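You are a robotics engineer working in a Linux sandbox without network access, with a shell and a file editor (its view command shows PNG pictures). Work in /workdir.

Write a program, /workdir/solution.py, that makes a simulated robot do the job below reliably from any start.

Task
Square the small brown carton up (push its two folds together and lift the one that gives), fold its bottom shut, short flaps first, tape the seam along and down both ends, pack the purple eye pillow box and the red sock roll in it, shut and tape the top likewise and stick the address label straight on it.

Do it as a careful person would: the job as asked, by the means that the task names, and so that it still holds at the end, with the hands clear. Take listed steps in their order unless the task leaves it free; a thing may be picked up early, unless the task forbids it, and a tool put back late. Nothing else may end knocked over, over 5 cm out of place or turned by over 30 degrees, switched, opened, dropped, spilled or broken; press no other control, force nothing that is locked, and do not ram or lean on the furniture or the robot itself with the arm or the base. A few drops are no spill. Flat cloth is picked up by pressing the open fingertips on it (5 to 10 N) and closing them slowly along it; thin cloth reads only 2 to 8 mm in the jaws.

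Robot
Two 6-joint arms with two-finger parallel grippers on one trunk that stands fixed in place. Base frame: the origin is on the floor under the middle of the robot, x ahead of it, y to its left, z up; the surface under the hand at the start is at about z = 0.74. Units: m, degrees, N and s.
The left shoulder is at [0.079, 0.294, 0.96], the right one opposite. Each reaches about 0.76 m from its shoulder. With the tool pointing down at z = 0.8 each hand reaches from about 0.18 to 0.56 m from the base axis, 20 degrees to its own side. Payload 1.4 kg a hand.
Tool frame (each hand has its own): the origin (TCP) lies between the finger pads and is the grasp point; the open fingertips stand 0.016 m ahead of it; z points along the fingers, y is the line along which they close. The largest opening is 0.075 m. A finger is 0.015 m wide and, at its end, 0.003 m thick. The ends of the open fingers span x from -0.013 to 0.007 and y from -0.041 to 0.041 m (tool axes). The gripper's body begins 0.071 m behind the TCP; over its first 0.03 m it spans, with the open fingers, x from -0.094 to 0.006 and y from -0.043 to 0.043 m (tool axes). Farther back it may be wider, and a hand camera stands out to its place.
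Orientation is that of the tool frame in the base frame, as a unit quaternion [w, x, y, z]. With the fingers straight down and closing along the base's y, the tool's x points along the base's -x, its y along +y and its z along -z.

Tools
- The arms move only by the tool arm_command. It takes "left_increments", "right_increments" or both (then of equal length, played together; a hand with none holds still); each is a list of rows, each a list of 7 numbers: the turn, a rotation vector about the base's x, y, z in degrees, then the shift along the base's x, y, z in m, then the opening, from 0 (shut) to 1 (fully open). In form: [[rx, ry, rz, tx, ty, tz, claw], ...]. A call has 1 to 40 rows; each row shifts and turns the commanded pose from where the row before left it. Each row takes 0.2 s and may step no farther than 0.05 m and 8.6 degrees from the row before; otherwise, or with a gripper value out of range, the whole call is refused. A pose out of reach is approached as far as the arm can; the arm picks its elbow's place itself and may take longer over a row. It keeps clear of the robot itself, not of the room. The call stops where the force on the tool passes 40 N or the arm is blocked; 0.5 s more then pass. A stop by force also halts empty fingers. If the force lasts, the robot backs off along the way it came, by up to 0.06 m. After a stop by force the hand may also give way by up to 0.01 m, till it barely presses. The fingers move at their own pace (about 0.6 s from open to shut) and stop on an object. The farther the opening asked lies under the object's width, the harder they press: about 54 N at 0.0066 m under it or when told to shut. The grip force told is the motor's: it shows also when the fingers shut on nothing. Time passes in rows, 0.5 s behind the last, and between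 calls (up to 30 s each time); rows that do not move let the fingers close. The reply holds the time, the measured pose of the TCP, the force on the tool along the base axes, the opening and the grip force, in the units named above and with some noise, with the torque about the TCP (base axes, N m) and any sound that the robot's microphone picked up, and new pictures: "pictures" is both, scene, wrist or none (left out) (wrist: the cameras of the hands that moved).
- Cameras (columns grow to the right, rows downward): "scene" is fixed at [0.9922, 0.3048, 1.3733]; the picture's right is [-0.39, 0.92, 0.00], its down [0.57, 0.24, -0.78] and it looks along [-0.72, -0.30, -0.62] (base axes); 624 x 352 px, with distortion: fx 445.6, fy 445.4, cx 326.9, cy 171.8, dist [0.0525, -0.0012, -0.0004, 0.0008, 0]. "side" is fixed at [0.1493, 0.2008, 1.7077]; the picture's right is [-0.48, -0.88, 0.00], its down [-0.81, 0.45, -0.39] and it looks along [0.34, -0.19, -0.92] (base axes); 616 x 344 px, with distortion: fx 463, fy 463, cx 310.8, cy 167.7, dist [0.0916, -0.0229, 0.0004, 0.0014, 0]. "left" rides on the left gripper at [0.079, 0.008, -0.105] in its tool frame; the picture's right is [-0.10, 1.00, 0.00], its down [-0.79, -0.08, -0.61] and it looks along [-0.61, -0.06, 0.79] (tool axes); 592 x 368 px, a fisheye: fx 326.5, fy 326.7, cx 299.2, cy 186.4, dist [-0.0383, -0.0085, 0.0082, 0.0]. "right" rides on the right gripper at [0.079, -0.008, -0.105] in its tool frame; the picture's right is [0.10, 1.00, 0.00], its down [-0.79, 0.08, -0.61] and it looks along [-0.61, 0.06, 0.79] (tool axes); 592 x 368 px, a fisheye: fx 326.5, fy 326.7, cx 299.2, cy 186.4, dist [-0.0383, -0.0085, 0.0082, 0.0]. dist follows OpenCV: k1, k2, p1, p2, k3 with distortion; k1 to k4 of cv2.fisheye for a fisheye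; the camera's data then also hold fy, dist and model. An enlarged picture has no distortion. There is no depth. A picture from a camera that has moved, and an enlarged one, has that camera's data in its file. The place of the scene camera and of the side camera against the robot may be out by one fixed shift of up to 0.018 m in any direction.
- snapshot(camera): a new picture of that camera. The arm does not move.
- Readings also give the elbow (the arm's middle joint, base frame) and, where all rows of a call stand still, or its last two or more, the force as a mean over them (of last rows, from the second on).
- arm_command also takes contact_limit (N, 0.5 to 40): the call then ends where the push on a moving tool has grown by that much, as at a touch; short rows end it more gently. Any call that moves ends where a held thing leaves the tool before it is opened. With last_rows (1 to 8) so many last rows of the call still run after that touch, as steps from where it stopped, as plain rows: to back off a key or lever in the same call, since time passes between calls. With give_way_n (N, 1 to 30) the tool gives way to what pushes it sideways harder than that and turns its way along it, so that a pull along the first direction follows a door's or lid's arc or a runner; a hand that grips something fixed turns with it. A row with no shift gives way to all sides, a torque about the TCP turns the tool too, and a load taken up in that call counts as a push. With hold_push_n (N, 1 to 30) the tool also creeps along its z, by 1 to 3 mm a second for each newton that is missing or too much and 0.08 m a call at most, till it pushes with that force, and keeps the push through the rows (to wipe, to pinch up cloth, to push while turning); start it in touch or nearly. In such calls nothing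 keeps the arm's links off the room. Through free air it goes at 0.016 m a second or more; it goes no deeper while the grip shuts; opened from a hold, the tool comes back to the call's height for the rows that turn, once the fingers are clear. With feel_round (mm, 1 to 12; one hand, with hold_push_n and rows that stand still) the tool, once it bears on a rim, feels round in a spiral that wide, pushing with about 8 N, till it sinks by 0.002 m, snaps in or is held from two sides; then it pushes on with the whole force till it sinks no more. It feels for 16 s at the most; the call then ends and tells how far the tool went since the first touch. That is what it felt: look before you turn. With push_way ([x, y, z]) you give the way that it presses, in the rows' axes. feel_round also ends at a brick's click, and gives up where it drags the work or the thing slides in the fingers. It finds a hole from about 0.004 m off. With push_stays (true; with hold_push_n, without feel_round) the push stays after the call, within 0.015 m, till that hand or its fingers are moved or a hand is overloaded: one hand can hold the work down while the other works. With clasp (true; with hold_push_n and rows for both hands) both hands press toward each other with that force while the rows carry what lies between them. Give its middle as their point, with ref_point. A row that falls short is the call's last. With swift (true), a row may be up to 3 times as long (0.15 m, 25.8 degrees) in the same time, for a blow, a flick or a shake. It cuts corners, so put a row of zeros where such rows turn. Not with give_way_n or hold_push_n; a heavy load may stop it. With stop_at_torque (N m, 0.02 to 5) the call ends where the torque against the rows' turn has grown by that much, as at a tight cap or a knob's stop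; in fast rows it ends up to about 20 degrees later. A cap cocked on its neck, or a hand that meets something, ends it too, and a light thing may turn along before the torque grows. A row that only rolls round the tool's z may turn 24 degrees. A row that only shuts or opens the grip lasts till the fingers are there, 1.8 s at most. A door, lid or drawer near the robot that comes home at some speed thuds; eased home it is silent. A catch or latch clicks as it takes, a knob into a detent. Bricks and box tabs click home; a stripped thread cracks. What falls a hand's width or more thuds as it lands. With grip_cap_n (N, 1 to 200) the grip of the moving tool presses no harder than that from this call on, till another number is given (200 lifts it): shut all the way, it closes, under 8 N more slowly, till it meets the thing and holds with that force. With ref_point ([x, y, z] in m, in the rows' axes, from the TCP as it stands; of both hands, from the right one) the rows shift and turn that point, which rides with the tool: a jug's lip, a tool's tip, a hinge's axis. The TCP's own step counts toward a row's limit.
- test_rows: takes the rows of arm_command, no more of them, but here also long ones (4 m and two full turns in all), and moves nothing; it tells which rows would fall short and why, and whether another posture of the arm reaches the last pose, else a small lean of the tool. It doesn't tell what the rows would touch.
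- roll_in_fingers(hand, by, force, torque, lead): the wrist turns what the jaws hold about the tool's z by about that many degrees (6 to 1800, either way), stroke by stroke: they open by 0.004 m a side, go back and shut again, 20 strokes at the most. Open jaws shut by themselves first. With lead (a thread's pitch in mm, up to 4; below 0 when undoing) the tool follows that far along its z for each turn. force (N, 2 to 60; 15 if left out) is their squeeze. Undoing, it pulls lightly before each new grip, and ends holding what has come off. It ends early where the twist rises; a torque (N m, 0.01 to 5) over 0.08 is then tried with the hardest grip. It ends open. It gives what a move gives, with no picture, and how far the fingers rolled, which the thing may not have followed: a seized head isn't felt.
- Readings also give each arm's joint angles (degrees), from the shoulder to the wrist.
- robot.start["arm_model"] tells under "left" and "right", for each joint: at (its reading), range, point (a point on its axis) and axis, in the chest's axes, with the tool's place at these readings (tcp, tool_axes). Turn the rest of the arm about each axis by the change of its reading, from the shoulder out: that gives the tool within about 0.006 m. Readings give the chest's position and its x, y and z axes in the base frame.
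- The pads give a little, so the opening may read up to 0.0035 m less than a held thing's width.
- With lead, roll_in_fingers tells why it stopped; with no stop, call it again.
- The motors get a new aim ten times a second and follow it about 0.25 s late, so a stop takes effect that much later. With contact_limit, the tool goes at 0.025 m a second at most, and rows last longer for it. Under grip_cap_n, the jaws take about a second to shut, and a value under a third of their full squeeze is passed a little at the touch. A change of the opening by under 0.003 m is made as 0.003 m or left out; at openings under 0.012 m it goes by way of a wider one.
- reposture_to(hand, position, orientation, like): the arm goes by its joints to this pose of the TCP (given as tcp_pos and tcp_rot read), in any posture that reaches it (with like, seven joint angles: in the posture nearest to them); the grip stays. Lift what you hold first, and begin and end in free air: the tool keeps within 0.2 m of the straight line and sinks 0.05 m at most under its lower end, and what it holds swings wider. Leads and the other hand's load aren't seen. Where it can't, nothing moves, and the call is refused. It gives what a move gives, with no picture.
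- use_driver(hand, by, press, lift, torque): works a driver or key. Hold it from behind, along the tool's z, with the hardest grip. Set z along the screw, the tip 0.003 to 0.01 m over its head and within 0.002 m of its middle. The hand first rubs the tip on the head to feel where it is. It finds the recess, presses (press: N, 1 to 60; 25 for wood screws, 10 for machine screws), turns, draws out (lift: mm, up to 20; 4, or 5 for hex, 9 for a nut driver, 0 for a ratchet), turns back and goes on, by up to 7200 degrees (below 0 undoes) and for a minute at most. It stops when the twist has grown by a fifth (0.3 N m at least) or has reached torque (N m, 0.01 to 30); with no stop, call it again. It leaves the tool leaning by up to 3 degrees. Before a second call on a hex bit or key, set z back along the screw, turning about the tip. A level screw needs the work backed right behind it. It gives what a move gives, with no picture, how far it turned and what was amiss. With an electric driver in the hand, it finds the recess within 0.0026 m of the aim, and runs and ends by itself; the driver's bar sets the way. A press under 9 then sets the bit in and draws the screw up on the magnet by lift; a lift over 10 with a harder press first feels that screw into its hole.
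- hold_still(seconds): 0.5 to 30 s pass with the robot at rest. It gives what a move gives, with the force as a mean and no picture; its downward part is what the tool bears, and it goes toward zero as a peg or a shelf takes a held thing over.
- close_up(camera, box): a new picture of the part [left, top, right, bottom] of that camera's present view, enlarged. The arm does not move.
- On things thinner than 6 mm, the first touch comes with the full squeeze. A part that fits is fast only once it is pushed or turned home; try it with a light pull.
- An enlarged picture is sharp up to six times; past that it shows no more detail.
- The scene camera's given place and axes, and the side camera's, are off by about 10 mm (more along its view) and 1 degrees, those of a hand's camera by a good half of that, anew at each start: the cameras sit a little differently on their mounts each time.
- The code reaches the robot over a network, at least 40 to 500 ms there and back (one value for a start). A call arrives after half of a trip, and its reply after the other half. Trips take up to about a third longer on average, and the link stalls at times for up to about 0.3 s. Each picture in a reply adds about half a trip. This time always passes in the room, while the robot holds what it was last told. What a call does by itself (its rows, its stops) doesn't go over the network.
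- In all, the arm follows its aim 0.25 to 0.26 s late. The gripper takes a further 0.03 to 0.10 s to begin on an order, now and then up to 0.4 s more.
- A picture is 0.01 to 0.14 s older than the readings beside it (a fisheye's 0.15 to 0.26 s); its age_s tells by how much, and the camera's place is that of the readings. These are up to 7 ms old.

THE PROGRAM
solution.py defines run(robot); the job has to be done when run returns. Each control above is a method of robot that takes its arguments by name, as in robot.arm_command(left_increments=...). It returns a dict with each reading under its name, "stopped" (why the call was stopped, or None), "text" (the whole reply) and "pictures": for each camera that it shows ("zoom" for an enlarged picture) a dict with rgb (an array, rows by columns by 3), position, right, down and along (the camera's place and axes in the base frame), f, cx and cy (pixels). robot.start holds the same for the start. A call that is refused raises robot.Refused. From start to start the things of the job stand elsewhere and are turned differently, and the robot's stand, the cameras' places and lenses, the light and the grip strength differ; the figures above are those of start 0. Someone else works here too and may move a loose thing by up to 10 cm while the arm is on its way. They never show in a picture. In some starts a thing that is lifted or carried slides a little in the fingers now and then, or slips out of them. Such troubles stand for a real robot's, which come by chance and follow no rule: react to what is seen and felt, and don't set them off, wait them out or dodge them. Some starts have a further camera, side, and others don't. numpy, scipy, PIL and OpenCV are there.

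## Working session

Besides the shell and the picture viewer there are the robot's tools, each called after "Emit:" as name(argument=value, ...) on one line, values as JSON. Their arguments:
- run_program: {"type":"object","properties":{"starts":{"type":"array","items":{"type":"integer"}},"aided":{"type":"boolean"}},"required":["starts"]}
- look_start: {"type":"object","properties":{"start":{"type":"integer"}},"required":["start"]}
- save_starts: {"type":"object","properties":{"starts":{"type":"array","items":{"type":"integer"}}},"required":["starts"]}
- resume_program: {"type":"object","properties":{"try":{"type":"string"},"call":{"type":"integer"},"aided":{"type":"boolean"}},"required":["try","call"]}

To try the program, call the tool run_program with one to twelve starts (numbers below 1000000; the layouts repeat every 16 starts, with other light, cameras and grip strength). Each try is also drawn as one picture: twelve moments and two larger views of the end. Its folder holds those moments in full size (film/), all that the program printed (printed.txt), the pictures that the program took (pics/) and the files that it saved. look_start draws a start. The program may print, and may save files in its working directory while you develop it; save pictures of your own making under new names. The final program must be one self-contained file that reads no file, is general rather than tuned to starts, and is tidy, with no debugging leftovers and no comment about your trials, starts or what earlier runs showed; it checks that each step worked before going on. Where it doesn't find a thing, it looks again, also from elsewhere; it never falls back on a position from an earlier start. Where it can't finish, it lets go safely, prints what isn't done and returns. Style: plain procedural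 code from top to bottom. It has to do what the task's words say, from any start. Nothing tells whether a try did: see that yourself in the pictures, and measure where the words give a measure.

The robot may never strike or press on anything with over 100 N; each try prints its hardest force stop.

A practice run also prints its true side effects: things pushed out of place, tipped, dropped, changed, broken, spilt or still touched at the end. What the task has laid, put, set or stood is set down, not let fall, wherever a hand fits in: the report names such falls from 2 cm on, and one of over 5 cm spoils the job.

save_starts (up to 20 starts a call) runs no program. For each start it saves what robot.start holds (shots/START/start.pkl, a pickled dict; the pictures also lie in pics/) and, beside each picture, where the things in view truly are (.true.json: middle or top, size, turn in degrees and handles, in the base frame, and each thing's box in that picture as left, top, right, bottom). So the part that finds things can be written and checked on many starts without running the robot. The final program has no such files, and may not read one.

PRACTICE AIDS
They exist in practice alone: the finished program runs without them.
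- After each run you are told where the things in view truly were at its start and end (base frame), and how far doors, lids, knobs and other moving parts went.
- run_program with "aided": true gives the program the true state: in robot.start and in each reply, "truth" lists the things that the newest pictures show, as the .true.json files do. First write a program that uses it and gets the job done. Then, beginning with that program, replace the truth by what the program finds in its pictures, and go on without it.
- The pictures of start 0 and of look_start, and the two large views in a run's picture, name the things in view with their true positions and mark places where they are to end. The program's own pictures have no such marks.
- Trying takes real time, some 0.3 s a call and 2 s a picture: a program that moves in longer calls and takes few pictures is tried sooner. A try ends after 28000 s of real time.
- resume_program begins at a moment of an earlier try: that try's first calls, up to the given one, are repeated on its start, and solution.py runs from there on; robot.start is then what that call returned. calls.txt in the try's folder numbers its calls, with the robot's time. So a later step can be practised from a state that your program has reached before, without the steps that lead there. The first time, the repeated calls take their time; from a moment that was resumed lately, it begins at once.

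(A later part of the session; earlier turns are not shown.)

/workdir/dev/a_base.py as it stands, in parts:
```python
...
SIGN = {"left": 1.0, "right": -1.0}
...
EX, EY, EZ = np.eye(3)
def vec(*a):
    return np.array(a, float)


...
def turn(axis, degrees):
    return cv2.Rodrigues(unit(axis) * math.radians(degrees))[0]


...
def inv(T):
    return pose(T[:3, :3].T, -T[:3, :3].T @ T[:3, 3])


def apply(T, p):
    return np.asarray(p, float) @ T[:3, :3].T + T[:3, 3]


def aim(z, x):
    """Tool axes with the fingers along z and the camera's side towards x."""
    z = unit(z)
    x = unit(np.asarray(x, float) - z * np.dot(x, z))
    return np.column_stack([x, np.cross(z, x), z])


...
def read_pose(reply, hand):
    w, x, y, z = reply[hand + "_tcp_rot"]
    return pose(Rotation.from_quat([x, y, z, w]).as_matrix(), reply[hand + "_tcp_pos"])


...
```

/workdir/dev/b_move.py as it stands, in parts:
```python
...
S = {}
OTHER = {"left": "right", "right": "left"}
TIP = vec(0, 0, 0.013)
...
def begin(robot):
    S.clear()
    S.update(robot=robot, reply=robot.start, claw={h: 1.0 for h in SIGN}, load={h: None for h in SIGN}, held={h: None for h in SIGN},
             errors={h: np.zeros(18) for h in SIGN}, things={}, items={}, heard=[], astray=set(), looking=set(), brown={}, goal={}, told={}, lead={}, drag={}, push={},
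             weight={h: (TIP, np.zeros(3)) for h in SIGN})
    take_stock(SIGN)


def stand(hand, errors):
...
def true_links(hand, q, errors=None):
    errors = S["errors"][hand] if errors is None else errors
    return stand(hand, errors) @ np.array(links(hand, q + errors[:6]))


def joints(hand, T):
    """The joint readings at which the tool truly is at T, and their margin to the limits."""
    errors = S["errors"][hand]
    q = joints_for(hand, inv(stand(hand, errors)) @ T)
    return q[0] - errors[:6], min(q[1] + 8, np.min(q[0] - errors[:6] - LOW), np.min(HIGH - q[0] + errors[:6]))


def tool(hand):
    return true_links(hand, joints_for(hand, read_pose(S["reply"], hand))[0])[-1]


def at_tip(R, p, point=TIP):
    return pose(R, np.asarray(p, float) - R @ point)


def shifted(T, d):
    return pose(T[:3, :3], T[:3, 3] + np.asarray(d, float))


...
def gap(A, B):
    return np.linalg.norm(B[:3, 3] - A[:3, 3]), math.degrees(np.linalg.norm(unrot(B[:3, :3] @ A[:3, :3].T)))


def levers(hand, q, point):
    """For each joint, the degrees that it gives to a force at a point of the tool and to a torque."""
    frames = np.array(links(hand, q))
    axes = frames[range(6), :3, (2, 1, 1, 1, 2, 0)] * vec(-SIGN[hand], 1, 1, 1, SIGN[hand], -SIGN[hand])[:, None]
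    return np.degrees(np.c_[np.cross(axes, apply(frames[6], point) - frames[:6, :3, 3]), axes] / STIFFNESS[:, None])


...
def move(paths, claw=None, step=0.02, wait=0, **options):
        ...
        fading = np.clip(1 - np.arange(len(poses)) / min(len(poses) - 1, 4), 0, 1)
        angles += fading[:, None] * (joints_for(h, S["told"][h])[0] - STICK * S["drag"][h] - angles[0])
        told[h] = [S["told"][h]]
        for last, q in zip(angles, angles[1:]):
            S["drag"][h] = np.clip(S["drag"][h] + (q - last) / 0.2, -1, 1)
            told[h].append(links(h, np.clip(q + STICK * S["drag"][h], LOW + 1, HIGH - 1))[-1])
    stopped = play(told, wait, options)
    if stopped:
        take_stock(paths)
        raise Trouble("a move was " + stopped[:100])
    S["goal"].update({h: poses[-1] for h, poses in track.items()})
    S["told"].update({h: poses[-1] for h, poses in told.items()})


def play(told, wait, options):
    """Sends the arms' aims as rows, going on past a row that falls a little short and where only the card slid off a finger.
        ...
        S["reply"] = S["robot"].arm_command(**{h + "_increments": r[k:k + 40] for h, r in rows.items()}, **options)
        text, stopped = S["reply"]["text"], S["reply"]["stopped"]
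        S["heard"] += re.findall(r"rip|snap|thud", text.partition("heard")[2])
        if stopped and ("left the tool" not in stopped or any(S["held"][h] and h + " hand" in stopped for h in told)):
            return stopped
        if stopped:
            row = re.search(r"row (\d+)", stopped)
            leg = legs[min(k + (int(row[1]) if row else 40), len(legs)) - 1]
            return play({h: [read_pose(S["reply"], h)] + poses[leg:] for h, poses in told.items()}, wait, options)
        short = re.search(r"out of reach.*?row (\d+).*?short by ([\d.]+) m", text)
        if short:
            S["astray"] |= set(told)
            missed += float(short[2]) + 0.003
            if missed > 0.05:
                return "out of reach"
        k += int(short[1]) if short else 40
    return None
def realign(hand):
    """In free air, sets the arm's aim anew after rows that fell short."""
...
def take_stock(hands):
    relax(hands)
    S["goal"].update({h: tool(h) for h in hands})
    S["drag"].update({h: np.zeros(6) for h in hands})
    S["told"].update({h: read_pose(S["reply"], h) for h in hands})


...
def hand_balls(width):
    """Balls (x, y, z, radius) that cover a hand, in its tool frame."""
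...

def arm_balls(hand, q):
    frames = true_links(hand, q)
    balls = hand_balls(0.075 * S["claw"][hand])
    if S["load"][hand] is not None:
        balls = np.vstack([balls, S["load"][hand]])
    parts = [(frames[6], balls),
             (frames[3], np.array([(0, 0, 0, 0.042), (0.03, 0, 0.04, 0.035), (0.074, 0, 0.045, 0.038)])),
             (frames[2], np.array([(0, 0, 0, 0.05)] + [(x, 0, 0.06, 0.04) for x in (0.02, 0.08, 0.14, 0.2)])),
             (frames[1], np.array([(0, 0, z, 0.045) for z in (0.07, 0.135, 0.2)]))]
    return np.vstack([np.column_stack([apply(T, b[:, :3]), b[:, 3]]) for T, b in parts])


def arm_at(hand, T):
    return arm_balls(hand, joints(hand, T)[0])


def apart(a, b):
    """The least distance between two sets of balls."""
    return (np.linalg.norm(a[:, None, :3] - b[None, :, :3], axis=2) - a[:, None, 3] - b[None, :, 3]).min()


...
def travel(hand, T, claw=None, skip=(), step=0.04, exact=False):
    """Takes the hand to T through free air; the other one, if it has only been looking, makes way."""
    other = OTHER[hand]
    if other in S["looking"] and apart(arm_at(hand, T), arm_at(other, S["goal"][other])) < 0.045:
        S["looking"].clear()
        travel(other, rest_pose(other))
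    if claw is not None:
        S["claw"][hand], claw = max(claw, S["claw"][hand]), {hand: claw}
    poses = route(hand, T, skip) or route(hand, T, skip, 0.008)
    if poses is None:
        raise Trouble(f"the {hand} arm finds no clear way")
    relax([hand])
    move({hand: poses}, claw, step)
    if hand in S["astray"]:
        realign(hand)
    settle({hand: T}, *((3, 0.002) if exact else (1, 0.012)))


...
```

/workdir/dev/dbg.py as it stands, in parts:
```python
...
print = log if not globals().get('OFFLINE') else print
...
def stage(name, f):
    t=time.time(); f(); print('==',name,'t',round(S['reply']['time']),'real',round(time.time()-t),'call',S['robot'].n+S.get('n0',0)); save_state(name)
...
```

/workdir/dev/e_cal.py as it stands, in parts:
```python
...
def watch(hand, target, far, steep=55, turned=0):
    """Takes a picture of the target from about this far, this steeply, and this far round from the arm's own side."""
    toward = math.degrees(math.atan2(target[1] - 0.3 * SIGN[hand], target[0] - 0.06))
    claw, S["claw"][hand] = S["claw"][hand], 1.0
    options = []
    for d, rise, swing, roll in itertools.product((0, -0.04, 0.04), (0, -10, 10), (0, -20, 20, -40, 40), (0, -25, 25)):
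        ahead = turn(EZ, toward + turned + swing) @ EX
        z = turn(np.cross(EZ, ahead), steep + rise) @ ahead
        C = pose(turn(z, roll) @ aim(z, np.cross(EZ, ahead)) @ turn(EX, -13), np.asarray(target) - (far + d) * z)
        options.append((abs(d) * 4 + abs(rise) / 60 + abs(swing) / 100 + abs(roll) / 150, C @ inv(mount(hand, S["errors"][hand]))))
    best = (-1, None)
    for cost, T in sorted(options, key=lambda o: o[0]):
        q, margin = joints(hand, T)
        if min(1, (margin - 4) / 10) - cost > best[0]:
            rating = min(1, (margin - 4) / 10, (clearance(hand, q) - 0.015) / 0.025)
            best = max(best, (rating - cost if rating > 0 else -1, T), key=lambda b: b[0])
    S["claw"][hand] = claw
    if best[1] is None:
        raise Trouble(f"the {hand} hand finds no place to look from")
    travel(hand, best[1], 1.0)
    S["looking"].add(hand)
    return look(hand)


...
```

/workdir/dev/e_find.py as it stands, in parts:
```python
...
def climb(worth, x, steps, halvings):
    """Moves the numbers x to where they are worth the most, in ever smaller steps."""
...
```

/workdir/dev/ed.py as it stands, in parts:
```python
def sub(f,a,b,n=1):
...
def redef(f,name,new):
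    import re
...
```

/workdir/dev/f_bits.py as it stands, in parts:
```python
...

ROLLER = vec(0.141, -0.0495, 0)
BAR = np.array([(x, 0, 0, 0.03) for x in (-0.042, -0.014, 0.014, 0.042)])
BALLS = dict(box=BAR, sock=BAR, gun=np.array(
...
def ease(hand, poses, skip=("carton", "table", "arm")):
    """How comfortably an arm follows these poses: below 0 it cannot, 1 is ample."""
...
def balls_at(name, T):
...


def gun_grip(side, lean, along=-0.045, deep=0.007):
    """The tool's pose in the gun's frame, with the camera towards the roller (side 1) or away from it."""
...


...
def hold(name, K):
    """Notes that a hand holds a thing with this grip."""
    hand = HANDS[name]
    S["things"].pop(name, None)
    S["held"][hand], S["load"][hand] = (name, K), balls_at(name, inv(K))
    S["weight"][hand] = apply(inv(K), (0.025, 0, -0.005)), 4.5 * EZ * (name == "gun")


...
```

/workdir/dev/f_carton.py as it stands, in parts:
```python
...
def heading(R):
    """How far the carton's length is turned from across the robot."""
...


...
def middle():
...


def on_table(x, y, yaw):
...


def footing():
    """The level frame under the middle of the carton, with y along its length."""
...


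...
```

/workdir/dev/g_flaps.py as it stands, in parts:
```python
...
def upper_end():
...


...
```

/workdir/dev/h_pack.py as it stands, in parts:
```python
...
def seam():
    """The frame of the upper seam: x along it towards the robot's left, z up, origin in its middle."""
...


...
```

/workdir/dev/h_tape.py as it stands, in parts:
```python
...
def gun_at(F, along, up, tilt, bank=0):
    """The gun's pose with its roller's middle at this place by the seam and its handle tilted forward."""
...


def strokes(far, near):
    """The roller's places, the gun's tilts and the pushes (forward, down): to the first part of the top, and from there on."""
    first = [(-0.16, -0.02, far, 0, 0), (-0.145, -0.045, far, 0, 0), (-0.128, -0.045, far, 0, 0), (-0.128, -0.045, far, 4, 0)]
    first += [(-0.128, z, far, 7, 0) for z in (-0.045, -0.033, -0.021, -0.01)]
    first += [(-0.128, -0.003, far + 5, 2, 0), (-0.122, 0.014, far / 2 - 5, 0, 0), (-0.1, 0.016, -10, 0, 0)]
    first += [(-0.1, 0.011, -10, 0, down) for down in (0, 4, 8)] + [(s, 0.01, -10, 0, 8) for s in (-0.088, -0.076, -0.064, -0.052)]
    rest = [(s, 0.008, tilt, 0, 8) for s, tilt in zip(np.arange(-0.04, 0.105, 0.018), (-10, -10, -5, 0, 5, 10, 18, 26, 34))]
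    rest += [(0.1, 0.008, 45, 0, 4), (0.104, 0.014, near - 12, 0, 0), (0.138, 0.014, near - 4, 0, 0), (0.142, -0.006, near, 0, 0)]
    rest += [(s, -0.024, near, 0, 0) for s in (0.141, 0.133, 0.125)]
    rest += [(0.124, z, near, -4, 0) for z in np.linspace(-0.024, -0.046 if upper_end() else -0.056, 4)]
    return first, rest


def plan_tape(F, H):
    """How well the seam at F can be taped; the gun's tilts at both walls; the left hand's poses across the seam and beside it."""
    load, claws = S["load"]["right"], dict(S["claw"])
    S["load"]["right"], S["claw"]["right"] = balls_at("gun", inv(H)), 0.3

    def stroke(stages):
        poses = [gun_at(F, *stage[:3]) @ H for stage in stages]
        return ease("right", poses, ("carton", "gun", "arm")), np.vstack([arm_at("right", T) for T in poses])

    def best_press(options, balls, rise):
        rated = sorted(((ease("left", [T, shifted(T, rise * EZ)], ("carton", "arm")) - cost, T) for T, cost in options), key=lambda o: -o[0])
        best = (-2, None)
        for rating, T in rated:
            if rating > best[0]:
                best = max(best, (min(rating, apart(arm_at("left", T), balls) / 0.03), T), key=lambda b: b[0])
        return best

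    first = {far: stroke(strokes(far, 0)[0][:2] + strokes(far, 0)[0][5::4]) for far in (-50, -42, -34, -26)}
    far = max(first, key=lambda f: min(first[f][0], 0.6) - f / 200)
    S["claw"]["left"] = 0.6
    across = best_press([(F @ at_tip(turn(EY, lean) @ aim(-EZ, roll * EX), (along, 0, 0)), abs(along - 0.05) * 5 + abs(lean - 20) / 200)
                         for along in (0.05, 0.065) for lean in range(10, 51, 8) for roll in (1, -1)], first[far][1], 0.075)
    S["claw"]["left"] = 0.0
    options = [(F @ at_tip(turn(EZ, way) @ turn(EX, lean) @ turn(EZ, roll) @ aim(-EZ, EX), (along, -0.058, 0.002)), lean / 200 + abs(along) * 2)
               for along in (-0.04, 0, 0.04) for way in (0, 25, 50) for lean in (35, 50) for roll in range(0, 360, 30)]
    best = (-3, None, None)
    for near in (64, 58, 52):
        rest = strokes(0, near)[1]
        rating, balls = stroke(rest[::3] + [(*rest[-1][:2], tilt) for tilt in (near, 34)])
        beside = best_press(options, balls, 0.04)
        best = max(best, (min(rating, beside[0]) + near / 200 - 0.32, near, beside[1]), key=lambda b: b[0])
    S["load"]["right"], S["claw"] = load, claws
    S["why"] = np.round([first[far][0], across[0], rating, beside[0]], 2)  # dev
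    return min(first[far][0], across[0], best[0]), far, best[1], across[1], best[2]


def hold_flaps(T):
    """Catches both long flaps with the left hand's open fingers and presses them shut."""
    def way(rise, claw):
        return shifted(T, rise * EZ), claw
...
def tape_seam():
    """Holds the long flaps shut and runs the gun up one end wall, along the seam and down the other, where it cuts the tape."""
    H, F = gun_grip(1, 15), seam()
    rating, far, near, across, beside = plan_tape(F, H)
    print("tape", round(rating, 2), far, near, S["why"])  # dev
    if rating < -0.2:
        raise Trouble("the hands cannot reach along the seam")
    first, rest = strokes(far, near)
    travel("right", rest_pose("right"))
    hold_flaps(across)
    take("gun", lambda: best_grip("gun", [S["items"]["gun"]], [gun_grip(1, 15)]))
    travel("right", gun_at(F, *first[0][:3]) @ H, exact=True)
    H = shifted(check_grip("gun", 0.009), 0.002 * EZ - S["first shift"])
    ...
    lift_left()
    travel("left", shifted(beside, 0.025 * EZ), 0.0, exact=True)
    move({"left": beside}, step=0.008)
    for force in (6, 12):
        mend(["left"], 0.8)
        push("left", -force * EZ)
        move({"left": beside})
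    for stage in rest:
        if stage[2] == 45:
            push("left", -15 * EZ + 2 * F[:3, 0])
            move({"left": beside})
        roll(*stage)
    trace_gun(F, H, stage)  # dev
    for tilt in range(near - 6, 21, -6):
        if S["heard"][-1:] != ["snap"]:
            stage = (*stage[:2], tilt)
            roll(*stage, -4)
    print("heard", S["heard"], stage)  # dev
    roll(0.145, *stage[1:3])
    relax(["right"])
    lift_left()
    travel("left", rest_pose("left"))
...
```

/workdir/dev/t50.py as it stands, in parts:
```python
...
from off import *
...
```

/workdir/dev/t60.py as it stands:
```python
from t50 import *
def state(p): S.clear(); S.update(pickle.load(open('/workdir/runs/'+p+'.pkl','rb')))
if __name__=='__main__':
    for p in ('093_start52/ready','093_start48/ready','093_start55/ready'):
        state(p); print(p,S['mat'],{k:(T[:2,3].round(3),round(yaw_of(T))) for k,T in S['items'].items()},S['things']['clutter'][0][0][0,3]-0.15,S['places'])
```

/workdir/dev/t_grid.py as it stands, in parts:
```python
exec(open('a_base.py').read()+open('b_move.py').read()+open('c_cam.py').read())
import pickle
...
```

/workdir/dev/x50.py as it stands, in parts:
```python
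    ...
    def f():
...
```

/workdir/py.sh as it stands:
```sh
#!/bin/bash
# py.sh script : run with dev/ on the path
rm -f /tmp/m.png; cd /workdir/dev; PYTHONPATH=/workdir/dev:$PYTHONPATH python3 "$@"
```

```bash
cd /workdir; cat > /tmp/o5.py <<'E'
from t60 import *
for p in ('115_start98/trouble1','115_start101/trouble1','115_start102/trouble2'):
    state(p); F=seam(); H=gun_grip(1,15); print(p,F[:3,3].round(3),round(heading(S['carton']['T'])))
    S['claw'].update(left=0,right=0.3); S['load']['left']=None
    def aimed(hand,T,point,force):
        q=joints(hand,T)[0]; return arm_balls(hand,q+levers(hand,q,point)[:,:3]@force)
    T=S['goal']['left']; near={'98':52,'01':64,'02':58}[p[-11:-9]]
    rest=strokes(0,near)[1]; st=rest[6:]+[(*rest[-1][:2],t,0,0) for t in (near,34)]
    def row(T):
        out=[]
        for s in st:
            P=gun_at(F,*s[:3])@H
            S['load']['right']=balls_at('gun',inv(H)); a=apart(arm_at('left',T),arm_at('right',P)); S['load']['right']=None
            c=apart(aimed('left',T,TIP,-15*EZ),aimed('right',P,apply(inv(H),(0.025,0,-0.005)),4.5*EZ)); out.append((round(a*1000),round(c*1000)))
        return out
    print([tuple(np.round(s[:3],3).tolist()) for s in st]); print(row(T))
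    poses=[gun_at(F,*s[:3])@H for s in st]
    S['load']['right']=balls_at('gun',inv(H)); real=np.vstack([arm_at('right',T) for T in poses]); S['load']['right']=None
    cmd=np.vstack([aimed('right',T,apply(inv(H),(0.025,0,-0.005)),4.5*EZ) for T in poses])
    for lean in (40,50,55):
      for along in (0.04,0.06):
        def mk(x): return F@at_tip(turn(EZ,x[0])@turn(EX,lean)@turn(EZ,x[1])@aim(-EZ,EX),(along,-0.06,0.002))
        def worth(x):
            T=mk(x); return min(ease('left',[T,shifted(T,0.04*EZ)],('carton','arm'))*0.1+0.01,apart(arm_at('left',T),real)+0.03,apart(aimed('left',T,TIP,-15*EZ),cmd))
        x=max(itertools.product(range(-25,76,25),range(0,360,30)),key=worth); b,x=climb(worth,x,(12,15),3); T=mk(x)
        print('  ',lean,along,x,round(b*1000),round(apart(arm_at('left',T),real)*1000),round(apart(aimed('left',T,TIP,-15*EZ),cmd)*1000),joints('left',T)[0].round())
E
./py.sh /tmp/o5.py
```

```text
115_start98/trouble1 [ 0.423 -0.141  0.845] 36
[(0.068, 0.008, 18.0), (0.086, 0.008, 26.0), (0.104, 0.008, 34.0), (0.1, 0.008, 45.0), (0.104, 0.014, 40.0), (0.138, 0.014, 48.0), (0.142, -0.006, 52.0), (0.141, -0.024, 52.0), (0.133, -0.024, 52.0), (0.125, -0.024, 52.0), (0.124, -0.024, 52.0), (0.124, -0.031, 52.0), (0.124, -0.039, 52.0), (0.124, -0.046, 52.0), (0.124, -0.046, 52.0), (0.124, -0.046, 34.0)]
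[(25, 84), (25, 62), (28, 46), (29, 49), (30, 45), (24, 36), (31, 37), (43, 46), (43, 49), (39, 52), (38, 53), (37, 56), (36, 61), (36, 65), (36, 65), (24, 58)]
   40 0.04 [31. 90.] 44 14 44 [29. 60. 57. 57. 48. 96.]
   40 0.06 [37.   93.75] 50 27 50 [ 28.  49.  77.  43.  49. 106.]
   50 0.04 [43.  82.5] 50 30 50 [ 27.  51.  81.  27.  41. 105.]
   50 0.06 [37. 90.] 55 28 55 [ 26.  52.  80.  36.  39. 102.]
   55 0.04 [38.   63.75] 52 22 52 [26. 60. 68. 37. 34. 80.]
   55 0.06 [37. 90.] 56 28 56 [ 25.  53.  81.  32.  34. 102.]
115_start101/trouble1 [ 0.46  -0.129  0.845] 38
[(0.068, 0.008, 18.0), (0.086, 0.008, 26.0), (0.104, 0.008, 34.0), (0.1, 0.008, 45.0), (0.104, 0.014, 52.0), (0.138, 0.014, 60.0), (0.142, -0.006, 64.0), (0.141, -0.024, 64.0), (0.133, -0.024, 64.0), (0.125, -0.024, 64.0), (0.124, -0.024, 64.0), (0.124, -0.031, 64.0), (0.124, -0.039, 64.0), (0.124, -0.046, 64.0), (0.124, -0.046, 64.0), (0.124, -0.046, 34.0)]
[(25, 85), (25, 61), (28, 39), (29, 41), (30, 35), (13, 21), (32, 22), (43, 29), (50, 33), (51, 37), (51, 37), (51, 41), (51, 44), (51, 49), (51, 49), (24, 54)]
   40 0.04 [50. 75.] 32 5 32 [ 27.  50.  76.  32.  53. 108.]
   40 0.06 [50.  0.] 26 -3 26 [28. 54. 62. 42. 53. 33.]
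   50 0.04 [53.  67.5] 37 12 37 [ 25.  49.  86.  15.  45. 107.]
   50 0.06 [53.  67.5] 42 12 43 [ 24.  46.  92.  13.  45. 105.]
   55 0.04 [56. 60.] 39 9 39 [ 25.  49.  91.   3.  43. 105.]
   55 0.06 [53.  67.5] 43 20 43 [ 23.  47.  95.   6.  40. 107.]
115_start102/trouble2 [ 0.441 -0.121  0.919] 43
[(0.068, 0.008, 18.0), (0.086, 0.008, 26.0), (0.104, 0.008, 34.0), (0.1, 0.008, 45.0), (0.104, 0.014, 46.0), (0.138, 0.014, 54.0), (0.142, -0.006, 58.0), (0.141, -0.024, 58.0), (0.133, -0.024, 58.0), (0.125, -0.024, 58.0), (0.124, -0.024, 58.0), (0.124, -0.035, 58.0), (0.124, -0.045, 58.0), (0.124, -0.056, 58.0), (0.124, -0.056, 58.0), (0.124, -0.056, 34.0)]
[(25, 95), (25, 74), (28, 53), (29, 51), (31, 50), (19, 50), (23, 46), (31, 50), (36, 52), (42, 55), (43, 56), (43, 59), (43, 63), (44, 66), (44, 66), (25, 62)]
   40 0.04 [28. 90.] 51 21 52 [26. 51. 57. 61. 50. 99.]
   40 0.06 [31. 90.] 55 25 62 [ 26.  43.  71.  53.  50. 102.]
   50 0.04 [40. 75.] 60 30 63 [ 25.  41.  80.  33.  42. 102.]
   50 0.06 [25.   71.25] 59 29 60 [24. 54. 56. 63. 39. 73.]
   55 0.04 [40. 75.] 61 31 66 [ 24.  41.  84.  26.  38. 103.]
   55 0.06 [37. 30.] 60 30 69 [24. 46. 72. 38. 36. 53.]
```

```bash
cd /workdir; grep -h "^heard" runs/11[05]_start*/log.txt | sed -e "s/'rip', //g" | awk '{print $NF}' | sort | uniq -c; grep -h -B0 "roller \[" runs/11[05]_start*/log.txt | awk '{print $4}' | sort | uniq -c; grep -h "^heard" runs/11[05]_start*/log.txt | sed -e "s/'rip', //g" | grep -v "^heard \['snap'\]" | head
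cat > /tmp/o5.py <<'E'
from t60 import *
for p in ('115_start98/trouble1','115_start101/trouble1','115_start102/trouble2'):
    state(p); F=seam(); H=gun_grip(1,15); print(p,F[:3,3].round(3),round(heading(S['carton']['T'])))
    S['claw'].update(left=0,right=0.3); S['load']['left']=None
    def aimed(hand,T,point,force):
        q=joints(hand,T)[0]; return arm_balls(hand,q+levers(hand,q,point)[:,:3]@force)
    T=S['goal']['left']
    for s,z in ((0.086,0.008),(0.1,0.008),(0.104,0.014),(0.138,0.014),(0.142,-0.006),(0.141,-0.024),(0.133,-0.024),(0.124,-0.024),(0.124,-0.05)):
        out=[]
        for t in (22,28,34,40,46,52,58):
            P=gun_at(F,s,z,t)@H
            S['load']['right']=balls_at('gun',inv(H)); a=apart(arm_at('left',T),arm_at('right',P)); e=ease('right',[P],('carton','gun','arm')); S['load']['right']=None
            c=apart(aimed('left',T,TIP,-15*EZ),aimed('right',P,apply(inv(H),(0.025,0,-0.005)),4.5*EZ)); out.append('%3d %3d %4.1f'%(a*1000,c*1000,e))
        print('%.3f %6.3f'%(s,z),' | '.join(out))
E
./py.sh /tmp/o5.py
```

```text
     31 40)
     30 
     23 52.
      4 58.
      4 64.
heard ['snap', 'snap'] (0.124, np.float64(-0.056), 40)
115_start98/trouble1 [ 0.423 -0.141  0.845] 36
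0.086  0.008  25  67  1.0 |  24  60  1.0 |  25  52  1.0 |  26  50  1.0 |  27  52  1.0 |  27  54  1.0 |  28  57  1.0
0.100  0.008  24  61  1.0 |  25  52  1.0 |  27  47  1.0 |  27  47  1.0 |  28  49  1.0 |  30  53  1.0 |  33  51  1.0
0.104  0.014  25  59  1.0 |  26  50  1.0 |  28  45  1.0 |  29  45  1.0 |  30  46  1.0 |  32  50  1.0 |  34  47  1.0
0.138  0.014  29  42  1.0 |  32  39  1.0 |  31  41  1.0 |  30  39  1.0 |  23  39  1.0 |  24  32  1.0 |  21  34  1.0
0.142 -0.006  26  42  1.0 |  29  42  1.0 |  33  44  1.0 |  37  42  1.0 |  35  39  1.0 |  30  36  1.0 |  33  34  1.0
0.141 -0.024  24  47  1.0 |  26  49  1.0 |  29  51  1.0 |  34  50  1.0 |  40  44  1.0 |  42  45  1.0 |  45  41  1.0
0.133 -0.024  24  50  1.0 |  25  50  1.0 |  27  52  1.0 |  31  52  1.0 |  36  48  1.0 |  42  48  1.0 |  50  46  1.0
0.124 -0.024  24  51  1.0 |  24  51  1.0 |  26  54  1.0 |  29  55  1.0 |  32  53  1.0 |  38  52  1.0 |  44  51  1.0
0.124 -0.050  25  53  1.0 |  24  55  1.0 |  24  59  1.0 |  26  66  1.0 |  30  64  1.0 |  36  66  1.0 |  43  62  0.5
115_start101/trouble1 [ 0.46  -0.129  0.845] 38
0.086  0.008  25  68  1.0 |  24  56  1.0 |  25  47  1.0 |  26  42  1.0 |  27  43  1.0 |  27  43  1.0 |  28  45  1.0
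0.100  0.008  24  59  1.0 |  25  48  1.0 |  27  40  1.0 |  27  38  1.0 |  28  39  1.0 |  30  38  1.0 |  33  39  1.0
0.104  0.014  25  57  1.0 |  26  46  1.0 |  28  39  1.0 |  29  37  1.0 |  30  36  1.0 |  29  35  1.0 |  34  35  1.0
0.138  0.014  29  39  1.0 |  27  34  1.0 |  22  34  1.0 |  21  31  1.0 |   9  25  1.0 |  11  21  1.0 |  12  19  1.0
0.142 -0.006  26  36  1.0 |  29  34  1.0 |  29  37  1.0 |  25  30  1.0 |  19  30  1.0 |  23  23  1.0 |  22  27  1.0
0.141 -0.024  24  39  1.0 |  26  39  1.0 |  29  41  1.0 |  34  34  1.0 |  33  33  1.0 |  34  30  1.0 |  37  31  1.0
0.133 -0.024  24  42  1.0 |  25  40  1.0 |  27  42  1.0 |  31  37  1.0 |  36  38  1.0 |  40  34  1.0 |  41  36  1.0
0.124 -0.024  24  46  1.0 |  24  42  1.0 |  26  44  1.0 |  29  41  1.0 |  32  41  1.0 |  38  38  1.0 |  44  42  1.0
0.124 -0.050  25  48  1.0 |  24  51  1.0 |  24  54  1.0 |  26  51  1.0 |  30  52  1.0 |  36  51  1.0 |  43  49  1.0
115_start102/trouble2 [ 0.441 -0.121  0.919] 43
0.086  0.008  25  79  1.1 |  24  71  1.1 |  25  61  1.1 |  26  54  1.0 |  27  53  1.0 |  27  54  1.0 |  28  56  1.0
0.100  0.008  24  75  1.1 |  25  63  1.1 |  27  54  1.1 |  27  50  1.1 |  28  51  1.0 |  30  52  1.0 |  33  56  1.0
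0.104  0.014  25  74  1.1 |  26  62  1.1 |  28  53  1.1 |  29  49  1.1 |  30  49  1.1 |  32  51  1.0 |  34  55  1.0
0.138  0.014  29  56  1.1 |  32  49  1.1 |  35  46  1.1 |  33  48  1.1 |  28  50  1.0 |  19  49  1.0 |  21  46  1.0
0.142 -0.006  26  51  1.1 |  29  46  1.1 |  33  47  1.1 |  37  49  1.0 |  30  51  1.0 |  27  51  1.0 |  23  45  0.9
0.141 -0.024  24  51  1.0 |  26  48  1.0 |  29  51  1.0 |  34  52  1.0 |  39  54  1.0 |  38  51  1.0 |  30  49  1.0
0.133 -0.024  24  54  1.0 |  25  50  1.0 |  27  51  1.0 |  31  53  1.0 |  36  56  1.0 |  42  55  1.0 |  36  52  1.0
0.124 -0.024  24  58  1.0 |  24  53  1.0 |  26  52  1.0 |  29  54  1.0 |  32  57  1.0 |  38  59  1.0 |  43  55  1.0
0.124 -0.050  25  57  1.0 |  24  59  1.0 |  24  61  1.0 |  26  64  1.0 |  30  67  1.0 |  36  63  1.0 |  43  65  1.0
```

```bash
cd /workdir; cat > /tmp/e1.py <<'E'
from ed import *
sub('b_move.py','''def arm_balls(hand, q):
    frames = true_links(hand, q)
    balls = hand_balls(0.075 * S["claw"][hand])
    if S["load"][hand] is not None:''','''def arm_balls(hand, q, loaded=True):
    frames = true_links(hand, q)
    balls = hand_balls(0.075 * S["claw"][hand])
    if loaded and S["load"][hand] is not None:''')
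sub('b_move.py','''def apart(a, b):''','''def aim_at(hand, T, force, point=TIP):
    """The arm's balls where its motors aim while it gives a force; it is these that the robot keeps apart."""
    q = joints(hand, T)[0]
    return arm_balls(hand, q + levers(hand, q, point)[:, :3] @ force, loaded=False)


def apart(a, b):''')
sub('b_move.py','''        take_stock(paths)
        raise''','''        take_stock(SIGN)
        S["astray"] |= set(SIGN)
        raise''')
sub('b_move.py','''            return play({h: [read_pose(S["reply"], h)] + poses[leg:] for h, poses in told.items()}, wait, options)''',
'''            rest = {h: poses[leg:] for h, poses in told.items()}
            resting = [S["told"][OTHER[h]] for h in told for _ in rest[h]]
            return play({h: [read_pose(S["reply"], h)] + rest.get(h, resting) for h in SIGN}, wait, options)''')
sub('b_move.py','''    if hand in S["astray"]:
        realign(hand)''','''    if hand in S["astray"] or gap(tool(hand), T)[0] > 0.025 or gap(tool(hand), T)[1] > 7:
        print("  realign", hand, hand in S["astray"], np.round(gap(tool(hand), T), 3))  # dev
        realign(hand)''')
sub('e_cal.py','itertools.product((0, -0.04, 0.04), (0, -10, 10), (0, -20, 20, -40, 40), (0, -25, 25))','itertools.product((0, -0.04, 0.04, 0.08), (0, -10, 10, -20, -30), (0, -20, 20, -40, 40), (0, -25, 25))')
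redef('h_tape.py','strokes','''def strokes(far):
    """The roller's places, the gun's tilts and the pushes (forward, down): to the first part of the top, and from there on."""
    first = [(-0.16, -0.02, far, 0, 0), (-0.145, -0.045, far, 0, 0), (-0.128, -0.045, far, 0, 0), (-0.128, -0.045, far, 4, 0)]
    first += [(-0.128, z, far, 7, 0) for z in (-0.045, -0.033, -0.021, -0.01)]
    first += [(-0.128, -0.003, far + 5, 2, 0), (-0.122, 0.014, far / 2 - 5, 0, 0), (-0.1, 0.016, -10, 0, 0)]
    first += [(-0.1, 0.011, -10, 0, down) for down in (0, 4, 8)] + [(s, 0.01, -10, 0, 8) for s in (-0.088, -0.076, -0.064, -0.052)]
    rest = [(s, 0.008, tilt, 0, 8) for s, tilt in zip(np.arange(-0.04, 0.105, 0.018), (-10, -10, -5, 0, 5, 10, 16, 21, 26))]
    rest += [(0.1, 0.008, 28, 0, 4), (0.104, 0.014, 28, 0, 0), (0.138, 0.014, 28, 0, 0), (0.142, -0.006, 34, 0, 0)]
    rest += [(0.141, -0.024, 42, 0, 0), (0.133, -0.024, 50, 0, 0), (0.125, -0.024, 53, 0, 0)]
    rest += [(0.124, z, 53, -4, 0) for z in np.linspace(-0.024, -0.046 if upper_end() else -0.056, 4)]
    return first, rest
''')
redef('h_tape.py','plan_tape','''def plan_tape(F, H):
    """How well the seam at F can be taped; the gun's tilt at the far wall; the left hand's poses across the seam and beside it."""
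    load, claws = S["load"]["right"], dict(S["claw"])
    S["load"]["right"], S["claw"]["right"] = balls_at("gun", inv(H)), 0.3

    def stroke(stages):
        poses = [gun_at(F, *stage[:3]) @ H for stage in stages]
        aims = [aim_at("right", T, GUN_WEIGHT * EZ, apply(inv(H), GUN_MIDDLE)) for T in poses]
        return ease("right", poses, ("carton", "gun", "arm")), np.vstack([arm_at("right", T) for T in poses]), np.vstack(aims)

    def press(T, rise, force, right):
        rating = ease("left", [T, shifted(T, rise * EZ)], ("carton", "arm"))
        if rating < 0:
            return rating
        return min(rating, apart(arm_at("left", T), right[1]) / 0.03, (apart(aim_at("left", T, -force * EZ), right[2]) - 0.025) / 0.035)

    def across(along, lean, roll):
        return F @ at_tip(turn(EY, lean) @ aim(-EZ, roll * EX), (along, 0, 0))

    def beside(along, lean, way, roll):
        return F @ at_tip(turn(EZ, way) @ turn(EX, lean) @ turn(EZ, roll) @ aim(-EZ, EX), (along, -0.058, 0.002))

    def worth(x):
        return min(press(beside(*x), 0.04, 15, rest), 0.8) - x[1] / 200 - abs(x[0]) * 2 + 0.3

    firsts = {far: stroke(strokes(far)[0][:2] + strokes(far)[0][5::4]) for far in (-50, -42, -34, -26)}
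    far = max(firsts, key=lambda f: min(firsts[f][0], 0.6) - f / 200)
    S["claw"]["left"] = 0.6
    holding, x = max((press(across(*x), 0.075, 8, firsts[far]) - abs(x[0] - 0.05) * 5 - abs(x[1] - 20) / 200, x)
                     for x in itertools.product((0.05, 0.065), range(10, 51, 8), (1, -1)))
    S["claw"]["left"] = 0.0
    stages = strokes(far)[1]
    rest = stroke(stages[:9:3] + stages[10:15] + [stages[-1], (*stages[-1][:2], 34)])
    rough = max(itertools.product((0, 0.04), (35, 50), (25, 50), range(0, 360, 30)), key=worth)
    pressing, y = climb(lambda y: worth((*rough[:2], *y)), rough[2:], (12, 15), 2)
    S["load"]["right"], S["claw"] = load, claws
    S["why"] = np.round([firsts[far][0], holding, rest[0], pressing, *rough[:2], *y, apart(arm_at("left", beside(*rough[:2], *y)), rest[1]), apart(aim_at("left", beside(*rough[:2], *y), -15 * EZ), rest[2])], 3)  # dev
    return min(firsts[far][0], holding, rest[0], pressing), far, across(*x), beside(*rough[:2], *y)
''')
sub('h_tape.py','''    rating, far, near, across, beside = plan_tape(F, H)
    print("tape", round(rating, 2), far, near, S["why"])  # dev''','''    rating, far, across, beside = plan_tape(F, H)
    print("tape", round(rating, 2), far, S["why"])  # dev''')
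sub('h_tape.py','strokes(far, near)','strokes(far)')
sub('h_tape.py','if stage[2] == 45:','if stage[4] == 4:')
sub('h_tape.py','for tilt in range(near - 6, 21, -6):','for tilt in range(46, 21, -6):')
sub('f_bits.py','ROLLER = vec(0.141, -0.0495, 0)\n','ROLLER, GUN_MIDDLE, GUN_WEIGHT = vec(0.141, -0.0495, 0), vec(0.025, 0, -0.005), 4.5\n')
sub('f_bits.py','apply(inv(K), (0.025, 0, -0.005)), 4.5 * EZ','apply(inv(K), GUN_MIDDLE), GUN_WEIGHT * EZ')
E
./py.sh /tmp/e1.py; cat > /tmp/o6.py <<'E'
from t60 import *
import glob
for p in ['115_start98/trouble1','115_start101/trouble1','115_start102/trouble2']+[f[14:-4] for f in sorted(glob.glob('/workdir/runs/115_*/tape[12].pkl'))]:
    state(p); S['load']['right']=None; S['held']['right']=None; t=time.time(); r=plan_tape(seam(),gun_grip(1,15)); print(p,middle().round(3),round(heading(S['carton']['T'])),round(r[0],2),r[1],S['why'],round(time.time()-t,1))
state('115_start103/trouble1'); print(S['items']['label'].round(3))
E
./py.sh /tmp/o6.py
```

```text
115_start98/trouble1 [ 0.423 -0.141  0.792] 36 0.59 -50 [  0.588   1.005   1.034   0.644   0.04   50.     50.    337.5     0.024   0.049] 0.2
115_start101/trouble1 [ 0.46  -0.129  0.792] 38 0.38 -50 [ 0.733  1.     1.037  0.378  0.    50.    44.    75.     0.012  0.036] 0.2
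115_start102/trouble2 [ 0.441 -0.121  0.867] 43 0.77 -34 [  0.883   0.97    1.041   0.77    0.04   50.     50.    330.      0.032   0.061] 0.2
115_start100/tape1 [ 0.43  -0.087  0.867] 45 0.58 -42 [  0.584   0.965   1.037   0.77    0.04   50.     50.    330.      0.003   0.055] 0.2
115_start100/tape2 [ 0.421 -0.134  0.792] 37 0.55 -50 [  0.747   1.002   0.975   0.549   0.04   50.     56.    330.      0.004   0.047] 0.2
115_start101/tape1 [ 0.466 -0.125  0.867] 43 0.77 -26 [  0.936   0.958   1.041   0.77    0.04   50.     50.    337.5     0.007   0.054] 0.1
115_start101/tape2 [ 0.46  -0.129  0.792] 39 0.45 -50 [ 0.726  1.     1.036  0.453  0.    50.    44.    67.5    0.012  0.039] 0.2
115_start103/tape1 [ 0.465 -0.122  0.867] 42 0.58 -26 [  1.025   0.958   1.043   0.583   0.04   50.     50.    337.5     0.007   0.049] 0.1
115_start103/tape2 [ 0.465 -0.133  0.792] 38 0.32 -50 [ 0.662  0.975  1.037  0.322  0.    50.    50.    60.     0.009  0.035] 0.1
115_start109/tape1 [ 0.415 -0.109  0.867] 42 0.63 -50 [  0.63    0.967   0.99    0.77    0.04   50.     50.    330.      0.003   0.054] 0.2
115_start109/tape2 [ 0.42  -0.133  0.792] 41 0.56 -50 [  0.562   1.005   0.773   0.85    0.     50.     44.    337.5     0.002   0.055] 0.2
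115_start110/tape1 [ 0.434 -0.122  0.867] 41 0.67 -50 [  0.673   0.966   1.038   0.77    0.04   50.     50.    337.5     0.007   0.053] 0.2
115_start110/tape2 [ 0.422 -0.134  0.792] 40 0.63 -50 [ 0.632  1.008  0.875  0.77   0.04  50.    25.    90.     0.012  0.069] 0.2
115_start111/tape1 [ 0.407 -0.128  0.867] 43 0.67 -42 [  0.665   0.963   0.865   0.85    0.     50.     50.    330.      0.001   0.058] 0.2
115_start111/tape2 [ 0.428 -0.136  0.792] 38 0.62 -50 [  0.619   1.      1.034   0.638   0.04   50.     50.    337.5     0.007   0.048] 0.2
115_start96/tape1 [ 0.427 -0.092  0.867] 44 0.77 -34 [  1.025   0.966   1.036   0.77    0.04   50.     44.    345.      0.011   0.054] 0.2
115_start96/tape2 [ 0.432 -0.145  0.792] 38 0.64 -50 [  0.665   1.      1.032   0.645   0.04   50.     50.    337.5     0.007   0.049] 0.2
115_start97/tape1 [ 0.421 -0.084  0.867] 47 0.75 -50 [  0.749   0.965   0.799   0.85    0.     50.     50.    330.      0.001   0.058] 0.2
115_start97/tape2 [ 0.423 -0.141  0.792] 38 0.72 -50 [  0.717   0.999   1.032   0.77    0.04   50.     50.    330.      0.003   0.054] 0.2
115_start98/tape1 [ 0.43  -0.126  0.867] 45 0.77 -34 [  0.775   0.965   1.037   0.85    0.     50.     50.    330.      0.001   0.061] 0.2
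115_start98/tape2 [ 0.419 -0.134  0.792] 40 0.67 -42 [  0.675   1.007   0.773   0.85    0.     50.     44.    330.      0.001   0.054] 0.2
115_start99/tape1 [ 0.42  -0.112  0.867] 43 0.61 -50 [  0.609   0.97    1.038   0.85    0.     50.     50.    337.5     0.002   0.055] 0.2
115_start99/tape2 [ 0.423 -0.137  0.792] 40 0.58 -50 [ 0.58   1.008  0.919  0.77   0.04  50.    25.    90.     0.012  0.071] 0.2
[[ 0.998 -0.065  0.     0.695]
 [ 0.065  0.998  0.     0.465]
 [ 0.     0.     1.     0.815]
 [ 0.     0.     0.     1.   ]]
```

```bash
cd /workdir; cat > /tmp/o6.py <<'E'
from t60 import *
for p,xs in (('115_start103/tape2',(0.465,)),('115_start98/tape2',(0.425,))):
  state(p); print(S['mat'],S['places']); F0=seam(); T0=S['carton']['T']; P0=footing()
  for x in xs:
    for y in (-0.12,-0.135,-0.15,-0.165,-0.18):
        out=[]
        for hd in (33,36,39,42,45,48):
            F=on_table(x,y,hd)@inv(P0)@F0; r=plan_tape(F,gun_grip(1,15)); w=S['why']; out.append('%4.1f %4.1f %4.1f c%2d'%(w[0],w[2],w[3],w[-1]*1000))
        print(x,y,' | '.join(out))
E
./py.sh /tmp/o6.py
```

```text
[0.544 0.084] {'bottom': (0.464, -0.125, 42), 'rolling': (0.464, -0.03, 0), 'packing': (0.464, 0.01, 42), 'top': (0.464, -0.135, 39), 'flat': (np.float64(0.48), -0.05, 20)}
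0.465 -0.12  0.8  1.0 -0.4 c14 |  0.8  1.0  0.2 c33 |  0.7  1.0  0.4 c41 |  0.8  1.0  0.7 c50 |  0.9  1.0  0.8 c71 |  0.9  1.0  0.8 c58
0.465 -0.135  0.8  1.0 -0.0 c25 |  0.7  1.0  0.3 c36 |  0.6  1.0  0.4 c40 |  0.9  1.0  0.8 c55 |  0.7  1.0  0.8 c53 |  0.9  1.0  0.8 c62
0.465 -0.15  0.7  1.0  0.0 c27 |  0.6  1.0  0.5 c42 |  0.7  1.0  0.6 c47 |  0.8  1.0  0.8 c57 |  0.9  1.0  0.8 c55 |  0.7  1.0  0.8 c56
0.465 -0.165  0.7  1.0  0.2 c32 |  0.6  1.0  0.6 c46 |  0.7  1.0  0.7 c50 |  0.8  1.0  0.8 c58 |  0.8  1.0  0.8 c65 |  0.3  0.8  0.8 c58
0.465 -0.18  0.6  1.0  0.2 c35 |  0.7  1.0  0.7 c51 |  0.8  1.0  0.6 c54 |  0.9  1.0  0.8 c60 |  0.8  0.9  0.8 c53 | -1.7  0.6  0.8 c60
[0.444 0.092] {'bottom': (0.425, -0.125, 42), 'rolling': (0.425, -0.03, 0), 'packing': (0.425, 0.01, 42), 'top': (0.425, -0.135, 39), 'flat': (np.float64(0.41900000000000004), -0.05, 20)}
0.425 -0.12  0.8  1.0  0.3 c35 |  0.7  1.0  0.5 c44 |  0.6  1.0  0.8 c58 |  0.7  0.9  0.8 c54 |  0.6  0.8  0.8 c74 |  0.6  0.7  0.8 c81
0.425 -0.135  0.7  1.0  0.3 c38 |  0.6  1.0  0.5 c43 |  0.6  1.0  0.8 c67 |  0.6  0.9  0.8 c56 |  0.6  0.8  0.8 c56 |  0.7  0.7  0.8 c85
0.425 -0.15  0.6  1.0  0.5 c44 |  0.6  1.0  0.7 c49 |  0.6  1.0  0.8 c74 |  0.6  0.9  0.8 c59 |  0.7  0.8  0.8 c58 |  0.6  0.7  0.8 c65
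0.425 -0.165  0.6  1.0  0.4 c36 |  0.7  1.0  0.8 c55 |  0.6  1.0  0.8 c53 |  0.7  0.9  0.8 c53 |  0.6  0.8  0.8 c61 |  0.7  0.7  0.8 c68
0.425 -0.18  0.7  1.0  0.5 c45 |  0.6  1.0  0.8 c58 |  0.7  1.0  0.8 c57 |  0.6  0.9  0.8 c57 |  0.6  0.7  0.8 c64 |  0.6  0.6  0.8 c71
```

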